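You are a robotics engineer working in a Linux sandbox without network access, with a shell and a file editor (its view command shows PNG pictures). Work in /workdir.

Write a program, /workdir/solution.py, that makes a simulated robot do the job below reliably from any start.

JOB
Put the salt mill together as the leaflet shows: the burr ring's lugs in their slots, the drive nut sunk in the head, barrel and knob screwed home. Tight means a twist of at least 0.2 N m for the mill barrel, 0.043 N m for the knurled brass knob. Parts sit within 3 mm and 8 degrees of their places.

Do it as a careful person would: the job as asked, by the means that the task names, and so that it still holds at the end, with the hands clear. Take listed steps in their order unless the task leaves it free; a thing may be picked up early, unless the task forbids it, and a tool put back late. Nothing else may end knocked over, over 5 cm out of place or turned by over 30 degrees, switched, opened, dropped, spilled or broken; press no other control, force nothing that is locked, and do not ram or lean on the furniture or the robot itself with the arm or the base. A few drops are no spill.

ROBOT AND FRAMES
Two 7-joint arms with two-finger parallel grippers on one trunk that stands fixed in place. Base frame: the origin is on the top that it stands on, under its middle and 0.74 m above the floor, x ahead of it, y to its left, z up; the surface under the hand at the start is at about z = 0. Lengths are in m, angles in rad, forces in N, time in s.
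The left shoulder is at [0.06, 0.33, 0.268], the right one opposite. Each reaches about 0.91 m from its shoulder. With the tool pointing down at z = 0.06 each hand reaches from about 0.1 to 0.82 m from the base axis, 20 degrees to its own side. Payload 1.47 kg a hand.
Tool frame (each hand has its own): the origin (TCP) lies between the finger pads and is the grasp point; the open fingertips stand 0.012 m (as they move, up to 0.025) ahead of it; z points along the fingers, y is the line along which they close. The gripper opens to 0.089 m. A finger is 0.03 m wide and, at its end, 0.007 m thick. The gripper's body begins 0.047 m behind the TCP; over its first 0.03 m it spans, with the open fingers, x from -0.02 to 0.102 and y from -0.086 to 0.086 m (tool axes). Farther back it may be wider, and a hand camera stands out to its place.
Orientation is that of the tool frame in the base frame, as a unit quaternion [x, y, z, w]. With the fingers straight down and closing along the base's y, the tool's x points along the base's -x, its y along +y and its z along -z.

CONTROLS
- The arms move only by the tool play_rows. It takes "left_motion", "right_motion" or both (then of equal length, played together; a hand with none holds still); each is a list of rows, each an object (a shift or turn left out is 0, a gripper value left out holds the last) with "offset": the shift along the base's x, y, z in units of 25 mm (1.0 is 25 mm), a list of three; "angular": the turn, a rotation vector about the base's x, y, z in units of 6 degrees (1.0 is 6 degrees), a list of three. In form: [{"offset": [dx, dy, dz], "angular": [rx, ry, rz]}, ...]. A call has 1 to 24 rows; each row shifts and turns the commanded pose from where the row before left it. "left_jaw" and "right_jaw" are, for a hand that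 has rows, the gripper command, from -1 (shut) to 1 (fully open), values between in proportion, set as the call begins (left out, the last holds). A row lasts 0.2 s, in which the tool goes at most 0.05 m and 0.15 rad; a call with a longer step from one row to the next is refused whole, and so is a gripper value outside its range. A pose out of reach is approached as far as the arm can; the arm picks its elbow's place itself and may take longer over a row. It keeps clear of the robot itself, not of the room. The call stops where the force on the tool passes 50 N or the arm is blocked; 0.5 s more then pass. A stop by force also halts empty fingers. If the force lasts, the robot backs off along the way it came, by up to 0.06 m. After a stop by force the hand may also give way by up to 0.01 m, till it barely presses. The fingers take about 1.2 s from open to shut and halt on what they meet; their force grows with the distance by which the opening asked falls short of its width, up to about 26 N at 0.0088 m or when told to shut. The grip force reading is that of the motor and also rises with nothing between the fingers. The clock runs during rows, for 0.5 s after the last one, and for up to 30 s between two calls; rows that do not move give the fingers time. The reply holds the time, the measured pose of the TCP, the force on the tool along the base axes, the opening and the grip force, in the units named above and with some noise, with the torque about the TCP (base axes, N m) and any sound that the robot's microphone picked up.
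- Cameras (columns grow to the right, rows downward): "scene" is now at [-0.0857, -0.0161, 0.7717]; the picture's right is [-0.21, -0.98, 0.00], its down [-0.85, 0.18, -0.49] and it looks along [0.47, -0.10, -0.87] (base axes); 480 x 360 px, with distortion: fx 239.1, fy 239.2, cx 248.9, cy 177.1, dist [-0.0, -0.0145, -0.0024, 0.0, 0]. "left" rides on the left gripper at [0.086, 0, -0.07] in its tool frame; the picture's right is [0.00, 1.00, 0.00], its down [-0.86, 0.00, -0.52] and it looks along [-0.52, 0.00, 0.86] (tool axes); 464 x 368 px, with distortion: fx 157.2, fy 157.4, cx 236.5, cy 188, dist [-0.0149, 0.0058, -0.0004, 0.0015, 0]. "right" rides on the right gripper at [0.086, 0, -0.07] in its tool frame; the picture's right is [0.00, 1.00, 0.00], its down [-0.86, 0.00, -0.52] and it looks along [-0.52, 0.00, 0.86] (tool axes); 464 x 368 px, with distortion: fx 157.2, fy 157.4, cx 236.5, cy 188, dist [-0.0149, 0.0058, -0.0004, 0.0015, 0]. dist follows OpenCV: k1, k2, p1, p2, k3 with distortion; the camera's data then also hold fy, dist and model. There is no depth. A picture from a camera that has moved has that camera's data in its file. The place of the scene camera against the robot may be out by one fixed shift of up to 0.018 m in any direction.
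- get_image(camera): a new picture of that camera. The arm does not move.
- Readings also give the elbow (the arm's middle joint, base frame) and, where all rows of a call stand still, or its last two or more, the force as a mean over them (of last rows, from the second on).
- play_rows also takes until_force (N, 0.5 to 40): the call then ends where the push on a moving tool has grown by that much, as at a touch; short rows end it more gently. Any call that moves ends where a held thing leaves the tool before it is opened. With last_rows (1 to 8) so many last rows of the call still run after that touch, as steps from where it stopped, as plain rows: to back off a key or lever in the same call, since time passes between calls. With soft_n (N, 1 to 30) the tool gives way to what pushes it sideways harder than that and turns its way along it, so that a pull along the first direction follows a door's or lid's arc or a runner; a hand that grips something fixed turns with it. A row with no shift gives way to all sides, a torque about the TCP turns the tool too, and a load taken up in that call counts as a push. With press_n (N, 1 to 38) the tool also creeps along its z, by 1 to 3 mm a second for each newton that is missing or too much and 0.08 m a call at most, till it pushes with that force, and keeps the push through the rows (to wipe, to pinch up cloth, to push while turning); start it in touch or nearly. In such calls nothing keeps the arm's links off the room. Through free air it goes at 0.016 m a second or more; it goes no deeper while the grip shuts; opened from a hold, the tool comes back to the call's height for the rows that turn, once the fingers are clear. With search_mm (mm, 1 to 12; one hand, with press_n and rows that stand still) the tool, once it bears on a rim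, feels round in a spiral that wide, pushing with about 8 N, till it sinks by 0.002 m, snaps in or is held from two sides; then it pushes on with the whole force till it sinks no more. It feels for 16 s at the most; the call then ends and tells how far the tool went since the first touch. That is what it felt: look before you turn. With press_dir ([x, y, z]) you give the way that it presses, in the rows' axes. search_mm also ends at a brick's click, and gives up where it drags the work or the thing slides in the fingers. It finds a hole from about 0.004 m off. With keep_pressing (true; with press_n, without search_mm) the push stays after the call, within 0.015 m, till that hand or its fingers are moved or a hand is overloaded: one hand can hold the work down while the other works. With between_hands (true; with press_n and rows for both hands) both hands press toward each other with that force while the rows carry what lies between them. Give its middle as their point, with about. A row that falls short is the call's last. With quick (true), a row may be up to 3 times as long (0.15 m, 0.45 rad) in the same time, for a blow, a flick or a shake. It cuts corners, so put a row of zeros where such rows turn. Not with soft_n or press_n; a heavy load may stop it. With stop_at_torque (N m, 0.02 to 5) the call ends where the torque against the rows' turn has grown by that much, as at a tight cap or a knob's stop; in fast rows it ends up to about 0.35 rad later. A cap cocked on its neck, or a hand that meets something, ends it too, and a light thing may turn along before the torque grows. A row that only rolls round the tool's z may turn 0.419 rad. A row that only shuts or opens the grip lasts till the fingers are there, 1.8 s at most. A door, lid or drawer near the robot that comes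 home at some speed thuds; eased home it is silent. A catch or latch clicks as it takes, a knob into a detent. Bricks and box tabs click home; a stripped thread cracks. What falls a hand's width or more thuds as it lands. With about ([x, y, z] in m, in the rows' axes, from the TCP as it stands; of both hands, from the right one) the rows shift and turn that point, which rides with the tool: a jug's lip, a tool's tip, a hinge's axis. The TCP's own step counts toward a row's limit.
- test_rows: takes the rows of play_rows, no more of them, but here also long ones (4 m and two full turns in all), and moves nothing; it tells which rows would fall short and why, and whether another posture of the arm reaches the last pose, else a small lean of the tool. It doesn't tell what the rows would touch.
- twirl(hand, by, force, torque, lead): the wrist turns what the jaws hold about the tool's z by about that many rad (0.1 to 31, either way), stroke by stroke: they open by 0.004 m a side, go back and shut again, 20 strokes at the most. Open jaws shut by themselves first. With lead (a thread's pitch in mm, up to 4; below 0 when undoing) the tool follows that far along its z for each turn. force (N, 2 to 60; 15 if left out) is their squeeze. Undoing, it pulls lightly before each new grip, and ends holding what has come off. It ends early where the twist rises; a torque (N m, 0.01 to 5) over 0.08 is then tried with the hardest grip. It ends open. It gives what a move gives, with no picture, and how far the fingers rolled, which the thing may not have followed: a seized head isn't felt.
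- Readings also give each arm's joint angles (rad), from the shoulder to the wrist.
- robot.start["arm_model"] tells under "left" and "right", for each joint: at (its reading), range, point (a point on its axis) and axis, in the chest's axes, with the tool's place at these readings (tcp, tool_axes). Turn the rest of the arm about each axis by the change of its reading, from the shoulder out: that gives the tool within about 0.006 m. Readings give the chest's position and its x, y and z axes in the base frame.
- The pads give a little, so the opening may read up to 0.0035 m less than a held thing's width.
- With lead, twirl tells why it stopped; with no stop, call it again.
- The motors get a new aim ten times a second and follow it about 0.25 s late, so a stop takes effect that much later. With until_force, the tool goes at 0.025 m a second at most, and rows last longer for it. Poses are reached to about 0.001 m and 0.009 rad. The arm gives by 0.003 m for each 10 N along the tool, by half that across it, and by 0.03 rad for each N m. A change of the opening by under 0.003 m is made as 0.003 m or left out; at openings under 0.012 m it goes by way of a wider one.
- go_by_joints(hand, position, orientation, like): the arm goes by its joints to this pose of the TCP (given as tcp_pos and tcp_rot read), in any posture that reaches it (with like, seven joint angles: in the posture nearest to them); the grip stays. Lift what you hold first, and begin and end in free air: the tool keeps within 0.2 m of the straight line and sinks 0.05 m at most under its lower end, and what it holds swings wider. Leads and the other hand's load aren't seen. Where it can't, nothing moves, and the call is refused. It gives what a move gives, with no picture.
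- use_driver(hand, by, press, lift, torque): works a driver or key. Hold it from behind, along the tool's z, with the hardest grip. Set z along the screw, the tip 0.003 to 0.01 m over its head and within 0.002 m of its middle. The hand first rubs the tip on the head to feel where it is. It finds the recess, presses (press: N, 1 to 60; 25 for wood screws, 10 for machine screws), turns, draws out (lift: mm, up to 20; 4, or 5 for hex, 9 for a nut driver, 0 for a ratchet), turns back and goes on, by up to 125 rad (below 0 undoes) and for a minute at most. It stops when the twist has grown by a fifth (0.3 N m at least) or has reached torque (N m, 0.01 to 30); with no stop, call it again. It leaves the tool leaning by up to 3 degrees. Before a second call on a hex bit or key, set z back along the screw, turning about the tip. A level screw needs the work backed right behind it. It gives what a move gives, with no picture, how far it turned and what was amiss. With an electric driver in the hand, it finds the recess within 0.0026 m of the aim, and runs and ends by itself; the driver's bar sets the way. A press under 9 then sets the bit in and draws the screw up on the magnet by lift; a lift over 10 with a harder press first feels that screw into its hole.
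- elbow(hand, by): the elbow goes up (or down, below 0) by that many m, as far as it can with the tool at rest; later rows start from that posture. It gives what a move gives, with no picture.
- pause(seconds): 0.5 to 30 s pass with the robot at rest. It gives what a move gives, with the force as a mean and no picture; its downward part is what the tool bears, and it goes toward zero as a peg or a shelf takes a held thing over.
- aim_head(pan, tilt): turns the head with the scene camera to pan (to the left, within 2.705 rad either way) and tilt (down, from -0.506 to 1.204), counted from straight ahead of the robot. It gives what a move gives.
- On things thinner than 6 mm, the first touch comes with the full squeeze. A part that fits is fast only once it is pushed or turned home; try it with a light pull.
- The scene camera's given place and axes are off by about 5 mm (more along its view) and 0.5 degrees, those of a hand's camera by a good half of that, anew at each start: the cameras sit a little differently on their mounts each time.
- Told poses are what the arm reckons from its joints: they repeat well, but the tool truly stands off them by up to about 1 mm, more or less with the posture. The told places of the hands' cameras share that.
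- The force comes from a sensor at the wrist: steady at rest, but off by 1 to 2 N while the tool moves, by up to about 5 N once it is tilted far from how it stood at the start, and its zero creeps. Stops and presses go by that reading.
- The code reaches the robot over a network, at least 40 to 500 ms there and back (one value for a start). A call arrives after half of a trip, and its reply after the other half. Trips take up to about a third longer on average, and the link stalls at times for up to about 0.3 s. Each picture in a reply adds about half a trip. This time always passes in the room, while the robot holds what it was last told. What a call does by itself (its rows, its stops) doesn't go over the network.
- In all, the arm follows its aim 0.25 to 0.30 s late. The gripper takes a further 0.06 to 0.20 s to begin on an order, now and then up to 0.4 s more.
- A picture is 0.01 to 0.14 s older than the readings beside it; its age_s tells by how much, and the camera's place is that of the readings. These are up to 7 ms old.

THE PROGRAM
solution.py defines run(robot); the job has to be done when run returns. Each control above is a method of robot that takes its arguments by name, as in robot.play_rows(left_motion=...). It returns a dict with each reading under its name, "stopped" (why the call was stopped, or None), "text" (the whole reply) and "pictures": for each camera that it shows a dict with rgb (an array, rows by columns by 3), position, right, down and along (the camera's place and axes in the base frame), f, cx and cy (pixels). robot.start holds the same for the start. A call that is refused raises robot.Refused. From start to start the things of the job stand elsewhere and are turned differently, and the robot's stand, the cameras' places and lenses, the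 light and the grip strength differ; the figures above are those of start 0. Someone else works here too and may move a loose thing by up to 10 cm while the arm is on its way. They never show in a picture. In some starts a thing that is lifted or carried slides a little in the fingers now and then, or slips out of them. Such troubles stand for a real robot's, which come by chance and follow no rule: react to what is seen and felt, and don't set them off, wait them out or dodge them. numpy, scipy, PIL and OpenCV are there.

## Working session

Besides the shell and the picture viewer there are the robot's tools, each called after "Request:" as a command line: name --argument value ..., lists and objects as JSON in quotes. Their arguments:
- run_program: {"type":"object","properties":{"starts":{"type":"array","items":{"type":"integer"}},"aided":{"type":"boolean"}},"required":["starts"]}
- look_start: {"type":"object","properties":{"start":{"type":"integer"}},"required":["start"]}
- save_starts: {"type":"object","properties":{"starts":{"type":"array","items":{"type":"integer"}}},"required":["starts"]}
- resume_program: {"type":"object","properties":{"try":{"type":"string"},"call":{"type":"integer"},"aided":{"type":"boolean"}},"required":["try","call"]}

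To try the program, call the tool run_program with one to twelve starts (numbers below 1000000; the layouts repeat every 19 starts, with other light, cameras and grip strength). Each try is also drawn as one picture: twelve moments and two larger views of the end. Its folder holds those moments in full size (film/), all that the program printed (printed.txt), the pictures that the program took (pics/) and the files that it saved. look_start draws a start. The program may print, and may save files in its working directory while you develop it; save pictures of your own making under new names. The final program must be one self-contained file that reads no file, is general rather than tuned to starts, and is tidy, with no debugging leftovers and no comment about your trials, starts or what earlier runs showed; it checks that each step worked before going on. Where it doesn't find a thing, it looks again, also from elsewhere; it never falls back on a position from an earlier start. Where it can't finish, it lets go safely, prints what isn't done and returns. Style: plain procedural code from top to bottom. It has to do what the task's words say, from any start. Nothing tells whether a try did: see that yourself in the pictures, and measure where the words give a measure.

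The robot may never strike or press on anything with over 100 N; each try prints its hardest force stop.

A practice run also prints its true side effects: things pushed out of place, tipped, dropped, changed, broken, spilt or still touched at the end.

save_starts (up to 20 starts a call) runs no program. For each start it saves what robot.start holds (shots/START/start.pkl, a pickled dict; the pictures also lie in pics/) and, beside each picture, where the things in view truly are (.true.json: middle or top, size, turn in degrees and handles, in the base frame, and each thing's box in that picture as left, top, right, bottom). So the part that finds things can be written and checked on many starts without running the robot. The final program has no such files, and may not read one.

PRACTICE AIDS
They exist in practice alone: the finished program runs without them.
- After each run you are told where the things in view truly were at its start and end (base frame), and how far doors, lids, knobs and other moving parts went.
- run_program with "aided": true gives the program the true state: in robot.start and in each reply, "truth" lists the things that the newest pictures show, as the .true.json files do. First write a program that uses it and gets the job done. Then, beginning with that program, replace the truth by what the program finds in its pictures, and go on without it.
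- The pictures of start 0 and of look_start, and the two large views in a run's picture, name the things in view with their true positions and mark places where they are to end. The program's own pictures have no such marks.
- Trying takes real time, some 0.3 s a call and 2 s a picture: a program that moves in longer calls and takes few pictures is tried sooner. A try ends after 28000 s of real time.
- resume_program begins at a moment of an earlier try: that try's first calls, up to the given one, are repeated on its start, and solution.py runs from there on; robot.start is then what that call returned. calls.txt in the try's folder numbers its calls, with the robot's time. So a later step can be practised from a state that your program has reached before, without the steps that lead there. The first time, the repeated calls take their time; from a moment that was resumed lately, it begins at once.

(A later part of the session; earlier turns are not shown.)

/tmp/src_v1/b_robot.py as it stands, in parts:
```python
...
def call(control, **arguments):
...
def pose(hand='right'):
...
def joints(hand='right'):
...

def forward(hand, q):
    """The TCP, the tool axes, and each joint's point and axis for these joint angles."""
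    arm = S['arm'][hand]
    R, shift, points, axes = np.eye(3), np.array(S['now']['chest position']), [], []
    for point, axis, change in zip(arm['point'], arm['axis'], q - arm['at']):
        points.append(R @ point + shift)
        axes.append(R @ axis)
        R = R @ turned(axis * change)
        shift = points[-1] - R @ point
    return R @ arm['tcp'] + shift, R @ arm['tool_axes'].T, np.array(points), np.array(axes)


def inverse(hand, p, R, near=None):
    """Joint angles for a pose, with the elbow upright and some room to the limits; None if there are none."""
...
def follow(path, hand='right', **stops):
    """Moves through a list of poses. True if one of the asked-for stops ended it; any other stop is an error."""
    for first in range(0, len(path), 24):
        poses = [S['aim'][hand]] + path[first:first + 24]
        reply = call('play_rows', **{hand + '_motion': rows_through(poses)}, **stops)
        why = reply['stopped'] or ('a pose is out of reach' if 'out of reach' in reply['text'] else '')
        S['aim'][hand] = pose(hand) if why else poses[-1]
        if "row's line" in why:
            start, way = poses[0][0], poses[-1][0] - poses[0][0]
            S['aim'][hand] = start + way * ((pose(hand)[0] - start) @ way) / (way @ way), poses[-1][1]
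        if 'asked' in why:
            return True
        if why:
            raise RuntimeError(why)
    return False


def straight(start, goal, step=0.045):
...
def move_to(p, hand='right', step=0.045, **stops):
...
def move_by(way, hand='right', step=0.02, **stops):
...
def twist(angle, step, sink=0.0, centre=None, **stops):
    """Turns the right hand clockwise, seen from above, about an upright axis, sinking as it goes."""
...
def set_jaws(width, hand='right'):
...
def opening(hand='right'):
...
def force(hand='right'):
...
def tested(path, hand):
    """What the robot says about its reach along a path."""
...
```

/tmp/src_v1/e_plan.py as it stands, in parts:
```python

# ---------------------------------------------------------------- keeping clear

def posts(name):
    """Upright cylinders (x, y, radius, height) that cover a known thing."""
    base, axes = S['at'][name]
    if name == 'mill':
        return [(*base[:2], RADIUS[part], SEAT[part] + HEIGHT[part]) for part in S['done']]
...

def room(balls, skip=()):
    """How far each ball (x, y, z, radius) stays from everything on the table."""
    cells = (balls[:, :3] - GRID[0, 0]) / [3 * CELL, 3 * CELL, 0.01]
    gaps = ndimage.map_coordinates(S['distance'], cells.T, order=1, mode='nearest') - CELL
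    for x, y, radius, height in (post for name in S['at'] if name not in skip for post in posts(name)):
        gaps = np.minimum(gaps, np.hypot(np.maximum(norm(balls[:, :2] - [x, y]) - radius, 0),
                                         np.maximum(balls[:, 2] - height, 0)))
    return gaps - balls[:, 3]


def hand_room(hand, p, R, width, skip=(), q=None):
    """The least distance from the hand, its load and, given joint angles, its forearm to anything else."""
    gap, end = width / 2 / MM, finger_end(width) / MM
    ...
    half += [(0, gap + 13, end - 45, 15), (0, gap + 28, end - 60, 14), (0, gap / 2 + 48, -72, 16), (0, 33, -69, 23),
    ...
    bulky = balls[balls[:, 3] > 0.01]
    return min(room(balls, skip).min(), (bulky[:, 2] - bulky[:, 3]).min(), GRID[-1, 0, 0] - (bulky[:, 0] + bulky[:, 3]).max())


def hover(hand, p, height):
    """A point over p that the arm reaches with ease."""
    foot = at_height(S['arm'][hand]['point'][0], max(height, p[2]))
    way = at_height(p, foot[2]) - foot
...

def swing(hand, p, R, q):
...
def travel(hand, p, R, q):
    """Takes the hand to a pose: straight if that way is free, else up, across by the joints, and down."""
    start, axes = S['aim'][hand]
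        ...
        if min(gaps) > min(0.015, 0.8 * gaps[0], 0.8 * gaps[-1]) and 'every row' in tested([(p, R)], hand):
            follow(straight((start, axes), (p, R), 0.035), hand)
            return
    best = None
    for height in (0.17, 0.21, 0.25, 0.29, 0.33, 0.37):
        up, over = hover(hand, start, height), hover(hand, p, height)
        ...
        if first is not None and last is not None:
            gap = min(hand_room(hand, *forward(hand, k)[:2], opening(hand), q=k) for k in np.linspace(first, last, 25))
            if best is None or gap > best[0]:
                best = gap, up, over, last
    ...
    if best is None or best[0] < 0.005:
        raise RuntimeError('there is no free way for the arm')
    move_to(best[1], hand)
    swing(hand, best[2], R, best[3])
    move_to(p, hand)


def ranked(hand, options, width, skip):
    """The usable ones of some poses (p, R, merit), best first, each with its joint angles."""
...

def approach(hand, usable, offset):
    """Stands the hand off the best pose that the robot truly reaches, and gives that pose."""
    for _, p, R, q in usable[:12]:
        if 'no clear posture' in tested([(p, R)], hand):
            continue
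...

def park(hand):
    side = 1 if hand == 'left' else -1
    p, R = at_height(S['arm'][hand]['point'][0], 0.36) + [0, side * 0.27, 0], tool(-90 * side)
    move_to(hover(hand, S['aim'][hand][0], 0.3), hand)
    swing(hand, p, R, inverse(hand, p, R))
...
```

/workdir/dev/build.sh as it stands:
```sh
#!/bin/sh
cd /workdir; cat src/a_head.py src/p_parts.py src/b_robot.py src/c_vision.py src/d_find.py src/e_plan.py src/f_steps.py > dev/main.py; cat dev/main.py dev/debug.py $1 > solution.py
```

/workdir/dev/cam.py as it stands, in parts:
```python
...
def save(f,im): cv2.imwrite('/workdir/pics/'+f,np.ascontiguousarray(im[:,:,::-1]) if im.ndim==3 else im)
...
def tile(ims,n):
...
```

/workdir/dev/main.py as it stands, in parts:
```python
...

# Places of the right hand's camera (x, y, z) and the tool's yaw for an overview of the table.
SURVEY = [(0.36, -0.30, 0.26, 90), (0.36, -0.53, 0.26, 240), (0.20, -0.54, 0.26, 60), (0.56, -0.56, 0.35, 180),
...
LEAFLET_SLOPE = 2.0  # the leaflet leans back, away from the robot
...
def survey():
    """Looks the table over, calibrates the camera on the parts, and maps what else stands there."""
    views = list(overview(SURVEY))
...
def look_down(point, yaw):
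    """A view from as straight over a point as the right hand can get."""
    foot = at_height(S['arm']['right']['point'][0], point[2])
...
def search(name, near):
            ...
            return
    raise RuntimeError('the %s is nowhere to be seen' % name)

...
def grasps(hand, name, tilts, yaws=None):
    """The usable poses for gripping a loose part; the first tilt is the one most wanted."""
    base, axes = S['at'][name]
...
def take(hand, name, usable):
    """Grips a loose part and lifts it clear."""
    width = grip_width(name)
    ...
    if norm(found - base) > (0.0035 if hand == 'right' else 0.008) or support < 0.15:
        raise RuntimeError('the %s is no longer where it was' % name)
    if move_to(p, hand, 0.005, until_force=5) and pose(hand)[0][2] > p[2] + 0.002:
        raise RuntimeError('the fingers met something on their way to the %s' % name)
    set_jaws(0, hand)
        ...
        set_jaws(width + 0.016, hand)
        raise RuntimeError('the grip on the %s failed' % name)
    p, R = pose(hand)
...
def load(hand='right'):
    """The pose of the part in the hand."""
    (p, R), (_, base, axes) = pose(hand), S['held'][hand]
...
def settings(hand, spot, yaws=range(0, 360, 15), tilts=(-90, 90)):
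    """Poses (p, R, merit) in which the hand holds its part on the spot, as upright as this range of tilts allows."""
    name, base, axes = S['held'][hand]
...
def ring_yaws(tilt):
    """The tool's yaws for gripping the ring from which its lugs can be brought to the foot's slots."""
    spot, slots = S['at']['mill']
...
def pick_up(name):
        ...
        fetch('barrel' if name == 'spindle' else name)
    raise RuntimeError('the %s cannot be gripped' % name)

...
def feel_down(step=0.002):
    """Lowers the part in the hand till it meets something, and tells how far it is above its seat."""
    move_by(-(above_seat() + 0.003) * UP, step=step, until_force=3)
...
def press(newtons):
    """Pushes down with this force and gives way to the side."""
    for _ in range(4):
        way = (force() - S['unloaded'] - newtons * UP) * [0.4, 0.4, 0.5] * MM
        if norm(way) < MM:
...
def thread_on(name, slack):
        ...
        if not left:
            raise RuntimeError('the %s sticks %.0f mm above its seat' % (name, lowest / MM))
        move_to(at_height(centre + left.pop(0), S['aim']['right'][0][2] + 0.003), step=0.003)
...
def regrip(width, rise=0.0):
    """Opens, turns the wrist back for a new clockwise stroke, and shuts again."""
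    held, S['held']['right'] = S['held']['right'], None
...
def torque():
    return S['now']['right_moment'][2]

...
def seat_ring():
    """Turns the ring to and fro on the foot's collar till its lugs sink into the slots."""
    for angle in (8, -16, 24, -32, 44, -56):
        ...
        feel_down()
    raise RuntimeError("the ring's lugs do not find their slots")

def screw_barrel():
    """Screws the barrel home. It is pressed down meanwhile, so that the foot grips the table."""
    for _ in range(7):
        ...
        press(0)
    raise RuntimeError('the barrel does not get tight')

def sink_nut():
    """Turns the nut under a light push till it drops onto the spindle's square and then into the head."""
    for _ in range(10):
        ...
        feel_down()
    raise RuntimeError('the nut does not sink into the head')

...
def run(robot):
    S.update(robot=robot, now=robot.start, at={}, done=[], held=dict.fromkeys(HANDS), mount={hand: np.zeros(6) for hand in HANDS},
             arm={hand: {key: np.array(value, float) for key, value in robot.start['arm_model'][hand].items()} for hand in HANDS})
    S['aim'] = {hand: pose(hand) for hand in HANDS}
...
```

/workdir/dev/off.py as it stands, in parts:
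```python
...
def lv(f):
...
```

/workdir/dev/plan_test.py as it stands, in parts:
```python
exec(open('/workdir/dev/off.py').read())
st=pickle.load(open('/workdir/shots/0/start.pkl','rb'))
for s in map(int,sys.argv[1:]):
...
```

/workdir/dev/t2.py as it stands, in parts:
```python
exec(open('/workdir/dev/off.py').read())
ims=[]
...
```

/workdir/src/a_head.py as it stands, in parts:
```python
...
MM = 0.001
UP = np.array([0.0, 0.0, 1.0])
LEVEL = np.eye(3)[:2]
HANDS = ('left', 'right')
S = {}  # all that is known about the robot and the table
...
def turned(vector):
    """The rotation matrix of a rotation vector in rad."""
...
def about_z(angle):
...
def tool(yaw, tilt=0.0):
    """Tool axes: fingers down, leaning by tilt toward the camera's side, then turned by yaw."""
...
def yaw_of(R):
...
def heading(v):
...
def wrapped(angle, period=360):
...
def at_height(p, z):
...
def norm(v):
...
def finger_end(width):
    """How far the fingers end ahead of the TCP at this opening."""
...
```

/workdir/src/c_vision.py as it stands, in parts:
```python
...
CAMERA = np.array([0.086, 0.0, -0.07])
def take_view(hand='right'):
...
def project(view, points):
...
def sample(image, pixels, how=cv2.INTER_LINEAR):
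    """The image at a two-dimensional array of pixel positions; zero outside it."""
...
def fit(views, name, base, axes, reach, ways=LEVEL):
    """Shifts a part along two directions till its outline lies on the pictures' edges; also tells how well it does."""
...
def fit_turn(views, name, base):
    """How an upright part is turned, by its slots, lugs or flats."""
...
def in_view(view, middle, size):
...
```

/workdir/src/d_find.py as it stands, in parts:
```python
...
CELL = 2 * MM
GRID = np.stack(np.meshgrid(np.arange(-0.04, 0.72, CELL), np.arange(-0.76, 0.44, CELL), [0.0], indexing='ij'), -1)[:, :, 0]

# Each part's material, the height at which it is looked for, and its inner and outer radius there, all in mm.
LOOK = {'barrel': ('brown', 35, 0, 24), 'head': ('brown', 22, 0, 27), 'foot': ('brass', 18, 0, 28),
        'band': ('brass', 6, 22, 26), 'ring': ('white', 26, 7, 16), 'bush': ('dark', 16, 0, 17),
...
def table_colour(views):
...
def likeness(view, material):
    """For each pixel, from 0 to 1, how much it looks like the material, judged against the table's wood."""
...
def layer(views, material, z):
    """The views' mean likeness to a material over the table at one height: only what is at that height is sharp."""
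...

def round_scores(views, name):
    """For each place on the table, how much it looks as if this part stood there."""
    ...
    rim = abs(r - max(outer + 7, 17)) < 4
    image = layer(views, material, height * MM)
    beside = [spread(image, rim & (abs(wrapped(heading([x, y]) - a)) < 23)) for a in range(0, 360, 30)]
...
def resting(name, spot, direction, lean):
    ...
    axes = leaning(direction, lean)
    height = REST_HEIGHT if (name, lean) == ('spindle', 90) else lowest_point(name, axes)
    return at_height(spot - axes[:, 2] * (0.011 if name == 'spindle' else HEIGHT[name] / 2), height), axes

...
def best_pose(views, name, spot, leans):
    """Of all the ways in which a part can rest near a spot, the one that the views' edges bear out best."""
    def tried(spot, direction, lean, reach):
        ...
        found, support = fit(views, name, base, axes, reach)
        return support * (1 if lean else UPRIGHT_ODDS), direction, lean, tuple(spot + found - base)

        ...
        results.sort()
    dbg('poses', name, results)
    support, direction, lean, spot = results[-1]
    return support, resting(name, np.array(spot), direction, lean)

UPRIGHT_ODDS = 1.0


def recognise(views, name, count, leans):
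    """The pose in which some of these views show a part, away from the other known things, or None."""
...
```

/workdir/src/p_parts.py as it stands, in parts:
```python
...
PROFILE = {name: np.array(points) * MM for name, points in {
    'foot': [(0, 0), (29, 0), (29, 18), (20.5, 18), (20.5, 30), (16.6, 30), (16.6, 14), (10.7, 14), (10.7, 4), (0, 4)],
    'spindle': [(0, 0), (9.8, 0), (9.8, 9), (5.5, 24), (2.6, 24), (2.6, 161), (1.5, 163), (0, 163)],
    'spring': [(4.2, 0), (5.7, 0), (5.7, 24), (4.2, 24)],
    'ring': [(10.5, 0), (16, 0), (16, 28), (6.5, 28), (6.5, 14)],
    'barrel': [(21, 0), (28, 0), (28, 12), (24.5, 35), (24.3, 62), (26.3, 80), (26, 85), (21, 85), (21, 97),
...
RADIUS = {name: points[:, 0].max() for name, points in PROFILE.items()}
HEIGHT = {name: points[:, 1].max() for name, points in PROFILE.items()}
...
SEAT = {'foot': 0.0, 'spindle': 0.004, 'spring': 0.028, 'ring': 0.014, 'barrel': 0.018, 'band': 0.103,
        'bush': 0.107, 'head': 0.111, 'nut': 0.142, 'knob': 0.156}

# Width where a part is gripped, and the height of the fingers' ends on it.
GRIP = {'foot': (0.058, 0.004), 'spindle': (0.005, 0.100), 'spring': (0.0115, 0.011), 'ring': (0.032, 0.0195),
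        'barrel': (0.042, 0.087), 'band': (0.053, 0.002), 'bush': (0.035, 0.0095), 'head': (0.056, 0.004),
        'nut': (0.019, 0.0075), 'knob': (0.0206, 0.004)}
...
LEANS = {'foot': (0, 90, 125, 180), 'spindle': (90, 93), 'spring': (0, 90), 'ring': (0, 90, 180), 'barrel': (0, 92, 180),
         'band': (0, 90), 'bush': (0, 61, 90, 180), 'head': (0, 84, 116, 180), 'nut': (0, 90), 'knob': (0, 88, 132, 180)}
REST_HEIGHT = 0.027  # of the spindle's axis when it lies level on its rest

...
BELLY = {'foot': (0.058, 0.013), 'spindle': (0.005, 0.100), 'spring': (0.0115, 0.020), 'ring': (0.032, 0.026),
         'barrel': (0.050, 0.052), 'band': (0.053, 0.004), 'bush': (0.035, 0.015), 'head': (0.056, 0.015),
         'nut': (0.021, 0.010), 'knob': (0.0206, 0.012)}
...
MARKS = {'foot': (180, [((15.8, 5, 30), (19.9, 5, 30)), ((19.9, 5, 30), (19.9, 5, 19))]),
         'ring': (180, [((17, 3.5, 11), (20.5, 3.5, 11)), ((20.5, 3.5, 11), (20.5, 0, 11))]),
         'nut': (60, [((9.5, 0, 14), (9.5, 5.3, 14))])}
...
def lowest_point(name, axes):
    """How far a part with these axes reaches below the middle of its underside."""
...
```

View /workdir/pics/v.png

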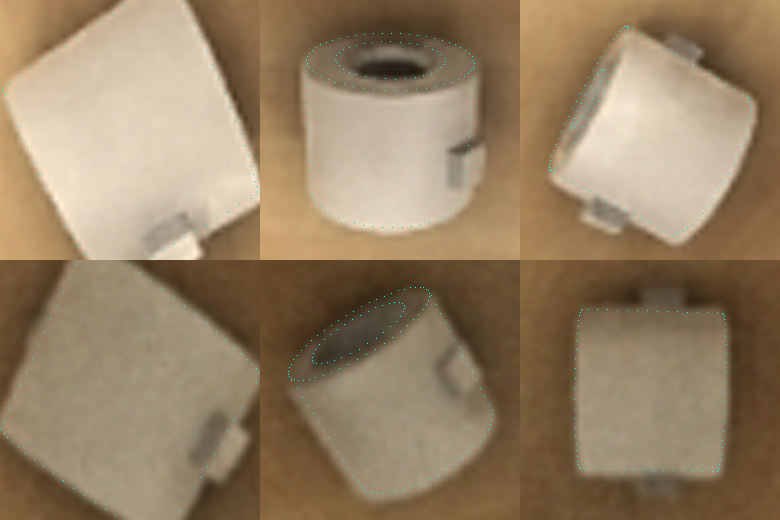

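```bash
cd /workdir && python3 - <<'E'
p='src/d_find.py'; s=open(p).read()
s=s.replace("image = layer(views, material, height * MM)","image = layer(views, material, height * MM + raised(name))")
s=s.replace('''def round_scores(''','''def raised(name):
    return SEAT[name] if name in S['done'] else 0.0


def round_scores(''')
s=s.replace("else lowest_point(name, axes)\n","else lowest_point(name, axes) + raised(name)\n")
s=s.replace("return support * (1 if lean else UPRIGHT_ODDS),","return support * (0.85 if lean and name not in S['fallen'] else 1),")
s=s.replace("UPRIGHT_ODDS = 1.0\n\n\n","").replace("    dbg('poses', name, results)\n","    dbg('poses', name, results)\n")
a=s.index("def recognise(")
s=s[:a]+'''def recognise(views, name, count, leans, among_clutter=False):
    """The pose in which the nearest few of these views show a part, away from the other known things, or None."""
    scores = round_scores(views, name)
    if not among_clutter:
        scores *= np.kron(S['heights'] == 0, np.ones((3, 3)))[:len(GRID)]
    for other in set(S['at']) - {'mill' if name in S['done'] else name, 'rest'}:
        for x, y, radius, _ in posts(other):
            scores[norm(GRID[..., :2] - [x, y]) < radius + 3 * MM] = 0
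    best, found = 0.17, None
    for _ in range(4):
        spot, score = GRID.reshape(-1, 3)[scores.argmax()], scores.max()
        if score < 0.15 or best > 0.4:
            break
        scores[norm(GRID - spot) < max(0.02, 1.5 * RADIUS[name])] = 0
        near = [view for view in views if in_view(view, at_height(spot, raised(name) + 0.02), 0.015)]
        if near:
            support, placed = best_pose(sorted(near, key=lambda view: norm(view['position'] - spot))[:count], name, spot, leans)
            dbg('cand', name, spot, score, support, placed)
            if support * score ** 0.3 > best:
                best, found = support * score ** 0.3, placed
    return found


def height_map(views):
    """An upper bound on the height of what stands at each place: rays that end on bare wood pass only free air."""
    bare = []
    for view in views:
        wood = ndimage.binary_opening((likeness(view, 'wood') * view['free']) > 0.3, iterations=2)
        labels, _ = ndimage.label(wood)
        bare.append(np.uint8(wood & (np.bincount(labels.ravel())[labels] > 3000)))
    filled = np.array([np.all([sample(mask, project(view, MAP + z * UP), cv2.INTER_NEAREST) == 0
                               for view, mask in zip(views, bare)], 0) for z in np.arange(0.002, 0.28, 0.01)])
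    filled[:2] |= filled[2]
    heights = 0.01 * filled.cumprod(0).sum(0)
    leaflets = ndimage.binary_dilation(ndimage.binary_opening(heights > 0, np.ones((1, 40))), iterations=5)
    leaflets &= (MAP[..., 0] > 0.42) & (heights > 0)
    return np.where(leaflets, np.minimum(heights, LEAFLET_SLOPE * 3 * CELL * leaflets.cumsum(0)), heights)
'''
s=s.replace("\n# Each part's material","MAP = GRID[::3, ::3]\nLEAFLET_SLOPE = 2.0  # leaflets lean back, away from the robot\n\n# Each part's material")
open(p,'w').write(s)

p='src/p_parts.py'; s=open(p).read()
s=s.replace("[((17, 3.5, 11), (20.5, 3.5, 11)), ((20.5, 3.5, 11), (20.5, 0, 11))]","[((17, 3.5, 14), (20.5, 3.5, 14)), ((20.5, 3.5, 14), (20.5, 0, 14))]")
open(p,'w').write(s)

p='src/b_robot.py'; s=open(p).read()
s=s.replace('''def forward(hand, q):''','''def stand(hand='right'):
    """Where the arm stands on the table."""
    return at_height(S['arm'][hand]['point'][0], 0)


def forward(hand, q):''')
open(p,'w').write(s)

p='src/e_plan.py'; s=open(p).read()
s=s.replace('''def room(balls, skip=()):''','''def update_map():
    """Takes the known parts out of the height map, and works out the distance from each point to what is left."""
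    for x, y, radius, _ in (post for name in S['at'] for post in posts(name)):
        S['heights'][(norm(MAP[..., :2] - [x, y]) < radius + 0.015) & (S['heights'] < 0.2)] = 0
    air = np.arange(0, 0.6, 0.01) > np.where(S['heights'] > 0, S['heights'] + MM, -1)[..., None]
    S['distance'] = ndimage.distance_transform_edt(air, [3 * CELL, 3 * CELL, 0.01])


def room(balls, skip=()):''')
s=s.replace('''    return min(room(balls, skip).min(), (bulky[:, 2] - bulky[:, 3]).min(), GRID[-1, 0, 0] - (bulky[:, 0] + bulky[:, 3]).max())
''','''    table, wall = bulky[:, 2], GRID[-1, 0, 0] - bulky[:, 0]
    other_arm, mast = norm(bulky[:, :2] - stand(hand)[:2] * [1, -1]) - 0.13, norm(bulky[:, :2]) - 0.04
    return min(room(balls, skip).min(), (np.min([table, wall, other_arm, mast], 0) - bulky[:, 3]).min())
''')
s=s.replace("foot = at_height(S['arm'][hand]['point'][0], max(height, p[2]))","foot = at_height(stand(hand), max(height, p[2]))")
s=s.replace("for height in (0.17, 0.21, 0.25, 0.29, 0.33, 0.37):","for height in np.arange(0.08 if S['held'][hand] else 0.17, 0.39, 0.03):")
s=s.replace('''    """Takes the hand to a pose: straight if that way is free, else up, across by the joints, and down."""''','''    """Takes the hand to a pose: straight if that way is free, else up as far as needed, across by the joints, and down."""''')
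s=s.replace('''            gap = min(hand_room(hand, *forward(hand, k)[:2], opening(hand), q=k) for k in np.linspace(first, last, 25))
''','''            way = [(*forward(hand, k)[:2], k) for k in np.linspace(first, last, 30)]
            gap = min(min(hand_room(hand, *step, opening(hand), q=k), lowest(hand, *step) - 0.005) for *step, k in way)
''')
s=s.replace('''def hover(hand, p, height):''','''def lowest(hand, p, R):
    """The height over the table of the fingers' ends or of the load, whichever hangs lower."""
    height = p[2] + 0.025 * R[2, 2] - 0.015 * abs(R[2, 0])
    if S['held'][hand]:
        name, base, axes = S['held'][hand]
        height = min(height, (p + R @ base)[2] - lowest_point(name, R @ axes))
    return height


def hover(hand, p, height):''')
a=s.index("def approach(")
s=s[:a]+'''def approach(hand, usable, above=0.0):
    """Brings the hand over the best pose that the robot truly reaches, and gives that pose."""
    for _, p, R, q in usable[:12]:
        if 'no clear posture' in tested([(p, R)], hand):
            continue
        try:
            if travel(hand, p + above * UP, R, q) and 'every row' in tested([(p, R)], hand):
                return p, R
        except S['robot'].Refused:
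            continue
    raise RuntimeError('no pose for the %s hand is free' % hand)


def rise(hand, height):
    """Takes the hand up as far toward this height as its posture allows."""
    p, R = S['aim'][hand]
    for goal in np.linspace(hover(hand, p, height), p, 4, endpoint=False):
        if 'every row' in tested([(goal, R)], hand):
            move_to(goal, hand)
            return


def park(hand):
    side = np.sign(stand(hand)[1])
    p, R = stand(hand) + [0, side * 0.27, 0.36], tool(-90 * side)
    if norm(pose(hand)[0] - p) > 0.01:
        rise(hand, 0.3)
        swing(hand, p, R, inverse(hand, p, R))


def spot_merits(spots, name):
    """How good places are for a part: clear of everything else, and where both arms get at it."""
    low, high = (room(np.c_[spots + z * UP, 0 * spots[:, 0]], [name]) for z in (0.005, 0.12))
    handy = (abs(norm(spots - stand('right')) - 0.42) < 0.15) & (abs(spots[:, 0] - 0.31) < 0.135)
    handy &= (norm(spots - stand('left')) > (0.39 if name == 'foot' else 0.25)) & (norm(spots - stand('left')) < 0.7)
    return handy + np.minimum(low, 0.09) + np.minimum(low, 0.05) + 0.5 * np.minimum(high, 0.14) - 0.15 * norm(spots - MIDDLE)


def free_spots(name):
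    spots = GRID[::5, ::5].reshape(-1, 3)
    return spots[np.argsort(-spot_merits(spots, name))[:90:3]]
'''
s=s.replace('''            follow(straight((start, axes), (p, R), 0.035), hand)
            return
''','''            follow(straight((start, axes), (p, R), 0.035), hand)
            return True
''').replace('''        raise RuntimeError('there is no free way for the arm')
''','''        return False
''').replace('''    move_to(p, hand)


def ranked''','''    if 'every row' not in tested([(p, R)], hand):
        return False
    move_to(p, hand)
    return True


def ranked''').replace("    move_to(best[1], hand)\n","    move_to(best[1], hand)\n")
s=s.replace("keeping clear\n\n","keeping clear\n\nMIDDLE = (0.33, -0.06, 0)  # of the room in which both hands work well\n\n\n")
open(p,'w').write(s)
E
cat > src/f_steps.py <<'E'


# ---------------------------------------------------------------- looking

# Places of the right hand's camera (x, y, z) and the tool's yaw for an overview of the table.
STATIONS = [(0.36, -0.30, 0.26, 90), (0.36, -0.53, 0.26, 240), (0.20, -0.54, 0.26, 60), (0.56, -0.56, 0.35, 180),
            (0.56, -0.33, 0.35, 180), (0.56, -0.10, 0.35, 180), (0.56, 0.15, 0.35, 200), (0.36, 0.17, 0.27, 270),
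            (0.36, -0.07, 0.26, 0), (0.19, 0.06, 0.26, 290), (0.17, -0.13, 0.26, 30), (0.23, -0.30, 0.26, 330)]


def overview(least_height):
    views = []
    rise('right', 0.26)
    set_jaws(0.089)
    for x, y, z, yaw in STATIONS:
        R = tool(yaw, -15)
        p = np.array([x, y, max(z, least_height)]) - R @ CAMERA
        try:
            swing('right', p, R, inverse('right', p, R))
        except S['robot'].Refused:
            continue
        views.append(take_view())
    return views


def note(name, found):
    S['at'].pop(name, None)
    if found:
        S['at'][name] = found
        if name == 'spindle' and found[0][2] > REST_HEIGHT - MM:
            S['at']['rest'] = found
    return bool(found)


def survey():
    """Looks the table over, calibrates the camera on the parts, and maps what else stands there."""
    views = overview(0)
    S['wood'] = table_colour(views)
    for name in ('barrel', 'head', 'foot', 'band', 'ring', 'bush', 'knob'):
        note(name, recognise(views, name, 1, [0]))
    places = {name: base for name, (base, _) in S['at'].items()}
    for reach in (0.012, 0.003):
        places = calibrate(views, places, reach)
    S['at'] = {}
    for name in LOOK:
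        note(name, recognise(views, name, 3, LEANS[name]))
    missing = [name for name in LOOK if name not in S['at']]
    higher = overview(0.35) if missing else []
    for name in missing:
        note(name, recognise(higher, name, 3, LEANS[name]))
    S['heights'] = height_map(views)
    update_map()


def look_down(point, yaw=None):
    """A view from as straight over a point as the right hand can get."""
    way = at_height(point - stand(), 0)
    yaw, choosy = (heading(way) + 180, 1) if yaw is None else (yaw, 3)
    options = []
    for distance, farthest in ((0.13, 0.74), (0.17, 0.7), (0.23, 0.66), (0.3, 0.6)):
        eye = point - way * max(0, 1 - farthest / norm(way)) + distance * UP
        options += [(eye - tool(yaw + a) @ CAMERA, tool(yaw + a), -choosy * abs(a) / 60 - 25 * distance) for a in range(-180, 180, 30)]
    approach('right', ranked('right', options, opening(), ()))
    return take_view()


def look_round(point):
    """Slanting views of a point from four sides."""
    yaws = heading(point - stand()) + np.array([45, 135, 225, 315])
    return [look_down(point - about_z(yaw) @ [0.09, 0, 0], yaw) for yaw in yaws]


def middle_of(name):
    base, axes = S['at'][name]
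    return base + axes[:, 2] * HEIGHT[name] / 2


def upright(name):
    return S['at'][name][1][2, 2] > 0.99


def look_closely(name):
    """Takes a loose part's exact pose from straight above, and from all sides if it may have fallen over."""
    for _ in range(3):
        spot = at_height(middle_of(name), posts(name)[0][3])
        doubtful = name in S['fallen'] or not (upright(name) or name == 'spindle')
        views = [look_down(spot)] + (look_round(spot) if doubtful else [])
        if not note(name, recognise(views, name, len(views), LEANS[name])):
            return False
        if norm((middle_of(name) - spot)[:2]) < 0.015 and (doubtful or upright(name) or name == 'spindle'):
            if name in MARKS and upright(name):
                S['at'][name] = S['at'][name][0], fit_turn(views[:1], name, S['at'][name][0])
            return True
    return False


def search_table(name, among_clutter):
    """Looks the whole table over for a part, and notes anew where the other loose parts are."""
    views = overview(0.38 if among_clutter else 0.35)
    for other in [part for part in LOOK if part in S['at']]:
        note(other, recognise(views, other, 3, LEANS[other]) or S['at'][other])
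    found = note(name, recognise(views, name, 3, LEANS[name], among_clutter))
    update_map()
    return found


def search_mill(name):
    """Looks whether a part has come to rest on the mill."""
    measure_mill()
    spot = at_height(S['at']['mill'][0], SEAT[name] + 0.01)
    views = [look_down(spot + HEIGHT[name] * UP)] + look_round(spot + HEIGHT[name] * UP)
    for reach, ways in ((0.011, (UP, 0 * UP)), (0.003, LEVEL), (0.003, (UP, 0 * UP))):
        spot, support = fit(views, name, spot, np.eye(3), reach, ways)
    dbg('onmill', name, spot, support)
    return note(name, support > 0.22 and (spot, fit_turn(views[:1], name, spot) if name in MARKS else np.eye(3)))


def locate(name):
    if not (name in S['at'] and look_closely(name)
            or search_table(name, False) and look_closely(name)
            or S['done'] and search_mill(name)
            or search_table(name, True) and look_closely(name)):
        raise LookupError('the %s is nowhere to be seen' % name)


def measure_mill():
    """Finds the mill's axis from straight above, by the last wide part that was put on."""
    name = [part for part in S['done'] if part in ('foot', 'barrel', 'bush', 'head')][-1]
    for _ in range(3):
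        spot, slots = S['at']['mill']
        view = look_down(at_height(spot, SEAT[name] + HEIGHT[name]))
        seen = recognise([view], name, 1, [0])
        found = seen or recognise(overview(0.38), name, 3, [0])
        if not found:
            break
        S['at']['mill'] = at_height(found[0], 0), fit_turn([view], name, found[0]) if seen and len(S['done']) < 4 else slots
        dbg('mill', name, view)
        if seen and norm(S['at']['mill'][0] - spot) < 0.01:
            return
    raise LookupError('the mill is not seen standing')


# ---------------------------------------------------------------- taking and putting down

def grasps(hand, name, tilts, yaws=None, ignored=()):
    """The usable poses for gripping a loose part; the first tilt is the one most wanted."""
    base, axes = S['at'][name]
    width, height = (GRIP if upright(name) else BELLY)[name]
    if yaws is None:
        yaws = heading(axes[:, 0]) + (np.arange(30, 360, 60) if name == 'nut' else np.arange(0, 360, 15))
    options = []
    for tilt in tilts:
        side, end = np.sign(tilt), finger_end(width)
        for yaw in yaws if abs(axes[2, 2]) > 0.99 else [heading(axes[:, 2]) + 180 * (tilt > 0)]:
            R = tool(yaw, tilt)
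            p = base + height * axes[:, 2] - R @ ([0.008 * side, 0, end] if upright(name) else [0, 0, end - 0.008])
            corner = p + R @ [0.015 * side, 0, end]
            if corner[2] < MM and tilt:
                p = p + R[:, 0] * (MM - corner[2]) / R[2, 0]
            options.append((p, R, -abs(tilt - tilts[0]) / (15 if upright(name) else 60)))
    beneath = [] if base[2] - lowest_point(name, axes) < 2 * MM else ['mill' if upright(name) else 'rest']
    return ranked(hand, options, width + 0.016, [name, *beneath, *ignored])


def take(hand, name, usable):
    """Grips a loose part and lifts it clear."""
    width = (GRIP if upright(name) else BELLY)[name][0]
    base, axes = S['at'][name]
    set_jaws(width + 0.016, hand)
    p, R = approach(hand, usable, 0.04)
    found, support = fit([take_view(hand)], name, base, axes, 0.009)
    dbg('pre', name, found - base, support)
    if norm(found - base) > (0.0035 if hand == 'right' else 0.009) or support < 0.15:
        raise RuntimeError('the %s is no longer where it was' % name)
    if move_to(p, hand, 0.005, until_force=5) and pose(hand)[0][2] > p[2] + 0.002:
        raise RuntimeError('the fingers met something on their way to the %s' % name)
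    set_jaws(0, hand)
    if not -0.004 < opening(hand) - width < (0.004 if upright(name) else 0.012):
        raise RuntimeError('the grip on the %s failed' % name)
    p, R = pose(hand)
    del S['at'][name]
    if abs(axes[2, 2]) < 0.99:
        axes = about_z(wrapped(yaw_of(R) - heading(axes[:, 2]), 180)) @ axes
    S['held'][hand] = name, (base - p) @ R * [1, 0, 1], R.T @ axes
    move_by(0.04 * UP, hand, 0.01)


def load(hand='right'):
    """The pose of the part in the hand."""
    (p, R), (_, base, axes) = pose(hand), S['held'][hand]
    return p + R @ base, R @ axes


def settings(hand, spot, yaws=range(0, 360, 15), tilts=(-90, 90)):
    """Poses (p, R, merit) in which the hand holds its part on the spot, as upright as this range of tilts allows."""
    name, base, axes = S['held'][hand]
    needed = np.degrees(np.arctan2(-axes[0, 2], -axes[2, 2]))
    tilt = np.clip(needed, *tilts)
    if abs(needed - tilt) > 45:
        tilt = needed - np.sign(needed) * HALF_WAY.get(name, 90)
    turns = [tool(yaw, tilt if abs(tilt) > 1 else 0) for yaw in yaws]
    return [(spot + lowest_point(name, R @ axes) * UP - R @ base, R, 0) for R in turns]


def let_go(hand='right'):
    S['held'][hand] = None
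    set_jaws(opening(hand) + 0.014, hand)
    move_by(-0.045 * S['aim'][hand][1][:, 2], hand, 0.015)


def put_down(hand):
    """Sets the part in the hand on a free spot: the spindle lying, any other as upright as it gets."""
    name = S['held'][hand][0]
    usable = []
    for tilts in [(0, 0)] if name == 'spindle' else [(-55, 40), (-48, 35)]:
        for spot in free_spots(name):
            usable = usable or ranked(hand, settings(hand, spot, tilts=tilts), opening(hand) + 0.014, ())
    p, _ = approach(hand, usable, 0.04)
    move_to(p - 0.003 * UP, hand, 0.0025, until_force=4)
    base, axes = load(hand)
    axes = about_z(heading(axes[:, 0])) if axes[2, 2] > 0.7 else axes
    S['at'][name] = at_height(base, lowest_point(name, axes)), axes
    let_go(hand)


def fetch(name):
    """Moves a part to a free spot, with whichever hand gets at it. False if neither does."""
    tilts = (0, 20, 35, -20, -35) if upright(name) else (-52, -45, 38, -35, 28)
    for hand in ('right', 'left'):
        usable = grasps(hand, name, tilts)
        if any('no clear posture' not in tested([(p, R)], hand) for _, p, R, _ in usable[:12]) or usable and hand == 'left':
            park('left' if hand == 'right' else 'right')
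            take(hand, name, usable)
            put_down(hand)
            park('left')
            return True
    return False


def ring_yaws():
    """The tool's yaws for gripping the ring from which its lugs can be brought to the foot's slots."""
    spot, slots = S['at']['mill']
    offset = heading(S['at']['ring'][1][:, 0]) - heading(slots[:, 0])
    turns = [tool(yaw, SLANT) for yaw in range(0, 360, 15)]
    usable = ranked('right', [(spot + 0.034 * UP - R @ [0.008, 0, 0.024], R, 0) for R in turns], 0.05, ['mill'])
    return [yaw_of(R) + offset + a for merit, _, R, _ in usable if merit > usable[0][0] - 1.5 for a in (0, 180)]


def job_grasps(name):
    """The grips from which the right hand can put a part straight onto the mill."""
    if not upright(name):
        return grasps('right', name, {'spindle': (-38, -45, -28, -18, 15, 25), 'spring': (-50, -45)}.get(name, ()))
    if name in ('spindle', 'spring', 'ring'):
        return grasps('right', name, [SLANT], ring_yaws() if name == 'ring' else None)
    return grasps('right', name, [0])


def neighbours(spot, name):
    """The other loose parts near a spot, first those that are most in the way."""
    gaps = {other: norm((middle_of(other) - spot)[:2]) - RADIUS[other] - posts(other)[0][3] / 2
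            for other in LOOK if other in S['at'] and other not in (name, 'spindle')}
    return [other for other in sorted(gaps, key=gaps.get) if gaps[other] < 0.08]


def make_room(spot, name):
    for other in neighbours(spot, name):
        locate(other)
        if fetch(other):
            return
    raise RuntimeError('the hands cannot get at the %s' % name)


def pick_up(name):
    """Gets a part into the right hand, held the way its step needs."""
    for _ in range(7):
        locate(name)
        usable = job_grasps(name)
        if any('no clear posture' not in tested([(p, R)], 'right') for _, p, R, _ in usable[:12]):
            take('right', name, usable)
            return
        if not fetch(name):
            make_room(middle_of(name), name)
    raise RuntimeError('the %s cannot be gripped' % name)


# ---------------------------------------------------------------- the steps

def above_seat():
    return load()[0][2] - SEAT[S['held']['right'][0]]


def feel_down():
    """Lowers the part in the hand till it meets something, and tells how far it is above its seat."""
    move_by(-(above_seat() + 0.003) * UP, step=0.002, until_force=3)
    return above_seat()


def press(newtons):
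    """Pushes down with this force and gives way to the side."""
    for _ in range(4):
        way = (force() - S['unloaded'] - newtons * UP) * [0.25, 0.25, 0.45] * MM
        if norm(way) < 1.2 * MM:
            break
        move_by(way * min(1, 0.008 / norm(way)), step=0.003)


def check_before_lowering(name):
    """Makes sure that the mill is still under the hand, and allows for a part that has slid down in the fingers."""
    view = take_view()
    base, axes = load()
    found, support = fit([view], name, base, axes, 0.008, (UP, pose()[1][:, 1] / 4))
    dbg('over', view, found - base, support)
    if support > 0.25 and found[2] < base[2] - 0.002:
        S['held']['right'] = name, S['held']['right'][1] + (found - base)[2] * pose()[1][2], S['held']['right'][2]
    part = 'barrel' if 'barrel' in S['done'] else 'foot'
    seat = at_height(S['at']['mill'][0], SEAT[part])
    if in_view(view, seat + 0.02 * UP, 0.03) and fit([view], part, seat, np.eye(3), 0.003)[1] < 0.15:
        raise RuntimeError('the mill is no longer where it was')


def thread_on(name):
    """Carries the part in the hand low to the mill, lifts it over, and lowers it, feeling round if it sticks."""
    spot, slots = S['at']['mill']
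    yaws = range(0, 360, 15)
    if name == 'ring':
        yaws = yaw_of(pose()[1]) + heading(slots[:, 0]) - heading(load()[1][:, 0]) + np.array([0, 180])
    usable = ranked('right', settings('right', at_height(spot, SEAT[name]), yaws), opening() + 0.014, ['mill'])
    if not usable:
        put_down('right')
        make_room(spot, name)
        raise RuntimeError('there was no room round the mill')
    approach('right', usable, max(post[3] for post in posts('mill')) + 0.015 - SEAT[name])
    check_before_lowering(name)
    S['unloaded'] = force()
    centre = S['aim']['right'][0]
    spiral = [about_z(a) @ [r, 0, 0] for r, n in ((0, 1), (0.0013, 6), (0.0026, 10)) for a in np.arange(n) * 360 / n]
    least, untried = feel_down(), list(spiral)
    while least > SLACK[name]:
        if not untried:
            raise RuntimeError('the %s sticks %.0f mm above its seat' % (name, least / MM))
        move_to(at_height(centre + untried.pop(0), S['aim']['right'][0][2] + 0.003), step=0.003)
        height = feel_down()
        if height < least - 0.002:
            untried = list(spiral)
        least = min(least, height)


def stroke():
    """How far the wrist can still turn clockwise."""
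    return np.degrees(2.3 - joints()[6])


def regrip(name, lift=0.0):
    """Opens, turns the wrist back for a new clockwise stroke, and shuts again."""
    held, S['held']['right'] = S['held']['right'], None
    set_jaws(GRIP[name][0] + 0.011)
    twist(-np.degrees(joints()[6] + 2.7), 22, -lift)
    S['unloaded'], S['idle'] = force(), S['now']['right_moment'][2]
    set_jaws(0)
    if abs(opening() - GRIP[name][0]) > 0.004:
        raise RuntimeError('the grip on the %s failed' % name)
    S['held']['right'] = held


def torque():
    return S['now']['right_moment'][2] - S['idle']


def set_foot():
    """Stands the foot where there is room to build on it."""
    for moves in range(7):
        locate('foot')
        here, best = spot_merits(np.array([S['at']['foot'][0], free_spots('foot')[0]]), 'foot')
        if upright('foot') and here > best - 0.02 * (1 + moves):
            S['at']['mill'] = S['at'].pop('foot')
            return
        if not fetch('foot'):
            make_room(middle_of('foot'), 'foot')
    raise RuntimeError('the foot cannot be set up')


def seat_ring():
    """Turns the ring to and fro on the foot's collar till its lugs sink into the slots."""
    for angle in (8, -16, 24, -32, 44, -56):
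        if above_seat() < 0.004:
            break
        move_by(-0.0015 * UP)
        twist(angle, 2, centre=load()[0])
        feel_down()
    if above_seat() > 0.004:
        raise RuntimeError("the ring's lugs do not find their slots")


def screw_barrel():
    """Screws the barrel home. It is pressed down meanwhile, so that the foot grips the table."""
    for _ in range(7):
        regrip('barrel', 0.0015)
        press(9)
        reached = 0
        if twist(stroke() - 30, 10, 0.0015, stop_at_torque=0.12):
            press(20)
            twist(30, 2)
            reached = torque()
            dbg('torque', reached, above_seat())
        press(0)
        if reached > BARREL_TORQUE and above_seat() < 0.002:
            return
    raise RuntimeError('the barrel does not get tight')


def sink_nut():
    """Turns the nut under a light push till it drops onto the spindle's square and then into the head."""
    for _ in range(10):
        if above_seat() < 0.002:
            return
        if stroke() < 50:
            move_by(0.002 * UP)
            twist(-200, 10)
            feel_down()
        press(4)
        twist(50, 2)
        feel_down()
    raise RuntimeError('the nut does not sink into the head')


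def run_knob_down():
    """Turns the knob down its thread; at the bottom the head merely turns with it."""
    twist(stroke(), 10, 0.001)
    for _ in range(11):
        regrip('knob', 0.0005)
        twist(stroke(), 20, 0.001)


def hold_head():
    """Grips the head from the side with the left hand."""
    park('right')
    spot = at_height(S['at']['mill'][0], SEAT['head'] + 0.013)
    bearing = heading(spot - stand('left'))
    options = [(spot - 0.008 * tool(bearing + a, tilt)[:, 2], tool(bearing + a, tilt), tilt / 10 - abs(a) / 60)
               for a in range(-50, 51, 10) for tilt in (65, 75)]
    set_jaws(0.085, 'left')
    p, _ = approach('left', ranked('left', options, 0.085, ['mill']), 0.08)
    if move_to(p, 'left', 0.005, until_force=6):
        raise RuntimeError('the left hand met something on its way to the head')
    set_jaws(0, 'left')
    if abs(opening('left') - GRIP['head'][0]) > 0.004:
        raise RuntimeError('the grip on the head failed')


def tighten_knob():
    """Tightens the knob while the left hand holds the head, and with it the spindle."""
    hold_head()
    spot = at_height(S['at']['mill'][0], SEAT['knob'])
    R = tool(yaw_of(pose('left')[1]) + 180)
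    eye = spot + 0.15 * UP - R @ CAMERA
    swing('right', eye + 0.08 * UP, R, inverse('right', eye, R))
    move_to(eye)
    found, support = fit([take_view()], 'knob', spot, np.eye(3), 0.006)
    dbg('knob', found - spot, support)
    p = found + (GRIP['knob'][1] + finger_end(GRIP['knob'][0])) * UP
    set_jaws(GRIP['knob'][0] + 0.014)
    move_to(at_height(p, eye[2]), step=0.02)
    if support < 0.2 or move_to(p, step=0.005, until_force=4):
        raise RuntimeError('the knob is not on top of the mill')
    for _ in range(10):
        regrip('knob')
        if twist(stroke() - 60, 3, stop_at_torque=0.03):
            for _ in range(20):
                twist(3, 2)
                dbg('torque', torque(), S['now'].get('heard'))
                if torque() > KNOB_TORQUE:
                    return
    raise RuntimeError('the knob does not get tight')


def fit_part(name):
    if name == 'foot':
        set_foot()
        return
    measure_mill()
    if not S['held']['right']:
        pick_up(name)
    thread_on(name)
    if name == 'ring':
        seat_ring()
    elif name == 'barrel':
        screw_barrel()
    elif name == 'nut':
        sink_nut()
    elif name == 'knob':
        run_knob_down()
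    let_go()


def free_hands(keep=None):
    """Leaves both hands open and clear. What one still holds is put down, what it has lost counts as fallen."""
    for hand in ('right', 'left'):
        name = S['held'][hand] and S['held'][hand][0]
        if name:
            call('pause', seconds=1.5)
            if opening(hand) > min(GRIP[name][0], BELLY[name][0]) - 0.0035:
                if name != keep:
                    put_down(hand)
                continue
            S['held'][hand] = None
            S['fallen'].add(name)
        if norm(pose(hand)[0] - parking(hand)[0]) > 0.01:
            set_jaws(opening(hand) + 0.014, hand)
            rise(hand, pose(hand)[0][2] + 0.06)
        if hand == 'right' and norm(pose('left')[0] - parking('left')[0]) > 0.01:
            park('right')
    park('left')


def run(robot):
    S.update(robot=robot, now=robot.start, at={}, done=[], fallen=set(), held=dict.fromkeys(HANDS),
             heights=np.zeros(MAP.shape[:2]), mount={hand: np.zeros(6) for hand in HANDS})
    S['arm'] = {hand: {key: np.array(value, float) for key, value in robot.start['arm_model'][hand].items()} for hand in HANDS}
    S['aim'] = {hand: pose(hand) for hand in HANDS}
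    steps, setbacks = list(PROFILE) + ['tightening of the knob'], 0
    try:
        park('left')
        survey()
        while steps and setbacks < 6:
            try:
                if steps[0] in PROFILE:
                    fit_part(steps[0])
                    S['done'].append(steps[0])
                else:
                    measure_mill()
                    tighten_knob()
                steps, setbacks = steps[1:], 0
            except (RuntimeError, robot.Refused) as trouble:
                print('%s: %s' % (steps[0], trouble))
                dbg('trouble', str(trouble))
                setbacks += 1
                free_hands('spindle' if setbacks % 2 else None)
    except (LookupError, RuntimeError, robot.Refused) as trouble:
        print(trouble)
        dbg('fatal')
    try:
        free_hands()
        park('right')
    except (RuntimeError, robot.Refused) as trouble:
        print(trouble)
    print('Not done: ' + ', '.join(steps) if steps else 'The salt mill is assembled.')
E
python3 - <<'E'
p='/workdir/src/e_plan.py'; s=open(p).read()
s=s.replace('''def park(hand):
    side = np.sign(stand(hand)[1])
    p, R = stand(hand) + [0, side * 0.27, 0.36], tool(-90 * side)
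''','''def parking(hand):
    side = np.sign(stand(hand)[1])
    return stand(hand) + [0, side * 0.27, 0.36], tool(-90 * side)


def park(hand):
    p, R = parking(hand)
''')
open(p,'w').write(s)
p='/workdir/src/p_parts.py'; s=open(p).read()
s=s.replace('''# Width where a part''','''# How far above its seat a part may stop when it is lowered, before it is turned.
SLACK = {'spindle': 0.005, 'spring': 0.006, 'ring': 0.018, 'barrel': 0.007, 'band': 0.004, 'bush': 0.004,
         'head': 0.0022, 'nut': 0.013, 'knob': 0.008}
BARREL_TORQUE, KNOB_TORQUE = 0.26, 0.075  # N m, with a margin over what counts as tight
SLANT = 38  # the tool's tilt with which the spindle passes the palm while a part is lowered to the foot

# Width where a part''')
s=s.replace("REST_HEIGHT =","HALF_WAY = {'head': 116, 'spindle': 93}  # leans, other than 90, at which a part is laid down so that it stays\nREST_HEIGHT =")
open(p,'w').write(s)
E
cat > dev/t1.py <<'E'
exec(open('/workdir/dev/off.py').read())
st=pickle.load(open('/workdir/shots/0/start.pkl','rb'))
ims=[]; C=[]
def dbg(k,*a):
    if k=='cand': C.append(a)
def lean(A): return round(np.degrees(np.arccos(A[2,2])))
def report(T):
    for n in LOOK:
        if n not in T: continue
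        c=np.array(T[n]['centre']); rows=[(norm((p[0]+p[1][:,2]*HEIGHT[n]/2-c)[:2]),sc,su,lean(p[1])) for m,sp,sc,su,p in C if m==n]
        good=max([r for r in rows if r[0]<.008],key=lambda r:r[2]*r[1]**.3,default=None); bad=max([r for r in rows if r[0]>.03],key=lambda r:r[2]*r[1]**.3,default=None)
        q=lambda r:r[2]*r[1]**.3 if r else 0
        if not good or q(good)<.27 or q(bad)>q(good)-.12 or good[0]>.0025 or abs(good[3]-T[n]['tilt'])>10:
            print('  ',n,T[n]['tilt'],'good',good and 'e%.0f sc%.2f su%.2f l%d q%.2f'%(good[0]*1000,*good[1:],q(good)),'bad',bad and 'e%.0f sc%.2f su%.2f l%d q%.2f'%(bad[0]*1000,*bad[1:],q(bad)))
for d in sys.argv[1:]:
    fs=sorted(glob.glob(f'/workdir/runs/{d}/*overview.pkl')); V=[lv(f) for f in fs[:12]]; T=V[-1]['T']
    S.update(at={},done=[],fallen=set(),heights=np.zeros(MAP.shape[:2]),held=dict.fromkeys(HANDS),arm={h:{k:np.array(v,float) for k,v in st['arm_model'][h].items()} for h in HANDS})
    overview=lambda *a:V; t=time.time(); _cal=calibrate
    def calibrate(*a,f=_cal): C.clear(); return f(*a)
    survey(); calibrate=_cal; print(d,'%.0fs'%(time.time()-t)); report(T)
    H=S['heights']*100
    im=cv2.applyColorMap(np.uint8(np.clip(H*9,0,255)),cv2.COLORMAP_JET)[...,::-1].copy(); im[H==0]=255
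    im=cv2.resize(im,None,fx=2,fy=2,interpolation=cv2.INTER_NEAREST)
    for n in S['at']:
        for x,y,r,h in posts(n): cv2.circle(im,(int((y+.76)/.003),int((x+.04)/.003)),int(r/.003),(0,0,0),1)
    cv2.imwrite(f'/tmp/map_{d}.png',im[::-1,::-1,::-1]); pickle.dump(S['heights'],open(f'/tmp/H_{d}.pkl','wb'))
    if len(fs)>=24:
        keep=dict(S); V=[lv(f) for f in fs[12:24]]; T=V[-1]['T']; S.update(keep); C.clear(); S['fallen']=set(LOOK); S['at']={}
        for n in LOOK: note(n,recognise(V,n,3,LEANS[n]))
        print(' again'); report(T)
E
(python3 dev/t1.py 017_start{21,23,24,25,26,27} > /tmp/a.txt 2>&1 &  python3 dev/t1.py 017_start{28,30,31,32,33,34} > /tmp/b.txt 2>&1; wait); cat /tmp/a.txt /tmp/b.txt; python3 -c "
import sys,glob,cv2; sys.path.insert(0,'/workdir/dev')
from cam import *
save('v.png',tile([cv2.imread(f)[...,::-1] for f in sorted(glob.glob('/tmp/map_017*'))],3))"
```

```text
017_start21 28s
   ring 0 good e3 sc0.76 su0.55 l0 q0.50 bad None
   spring 90 good e1 sc0.60 su0.27 l90 q0.23 bad e165 sc0.41 su0.31 l0 q0.24
017_start23 24s
017_start24 19s
   barrel 0 good None bad e184 sc0.34 su0.25 l92 q0.18
 again
   barrel 0 good e0 sc0.28 su0.47 l0 q0.32 bad e98 sc0.29 su0.36 l92 q0.25
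   spring 90 good e0 sc0.53 su0.29 l90 q0.24 bad e344 sc0.27 su0.34 l0 q0.23
017_start25 23s
   barrel 0 good None bad e274 sc0.30 su0.34 l92 q0.24
017_start26 24s
   spring 0 good e1 sc0.40 su0.33 l0 q0.25 bad e605 sc0.25 su0.28 l0 q0.18
017_start27 19s
   spring 0 good e0 sc0.54 su0.36 l0 q0.30 bad e393 sc0.26 su0.36 l0 q0.24
 again
   knob 0 good e3 sc0.74 su0.37 l0 q0.34 bad None
   spring 0 good e1 sc0.52 su0.33 l0 q0.27 bad e392 sc0.32 su0.31 l0 q0.22
017_start28 25s
   spring 0 good e2 sc0.62 su0.36 l0 q0.31 bad e703 sc0.24 su0.33 l90 q0.22
 again
   knob 132 good e3 sc0.82 su0.36 l132 q0.34 bad None
   spring 0 good e2 sc0.60 su0.31 l0 q0.27 bad e447 sc0.27 su0.32 l0 q0.22
017_start30 22s
   barrel 0 good e1 sc0.32 su0.42 l0 q0.30 bad e360 sc0.49 su0.22 l0 q0.18
   spring 0 good e1 sc0.75 su0.34 l0 q0.31 bad e339 sc0.28 su0.32 l0 q0.22
017_start31 20s
 again
   bush 8 good None bad e231 sc0.67 su0.47 l180 q0.42
   knob 0 good None bad e172 sc0.81 su0.42 l132 q0.39
   spring 90 good None bad e351 sc0.24 su0.39 l0 q0.25
017_start32 27s
   spring 0 good e1 sc0.77 su0.34 l0 q0.32 bad e549 sc0.33 su0.30 l0 q0.22
017_start33 23s
Traceback (most recent call last):
  File "/workdir/dev/t1.py", line 20, in <module>
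    survey(); calibrate=_cal; print(d,'%.0fs'%(time.time()-t)); report(T)
    ~~~~~~^^
  File "f_steps", line 40, in survey
  File "d_find", line 118, in recognise
  File "d_find", line 98, in best_pose
IndexError: list index out of range
```

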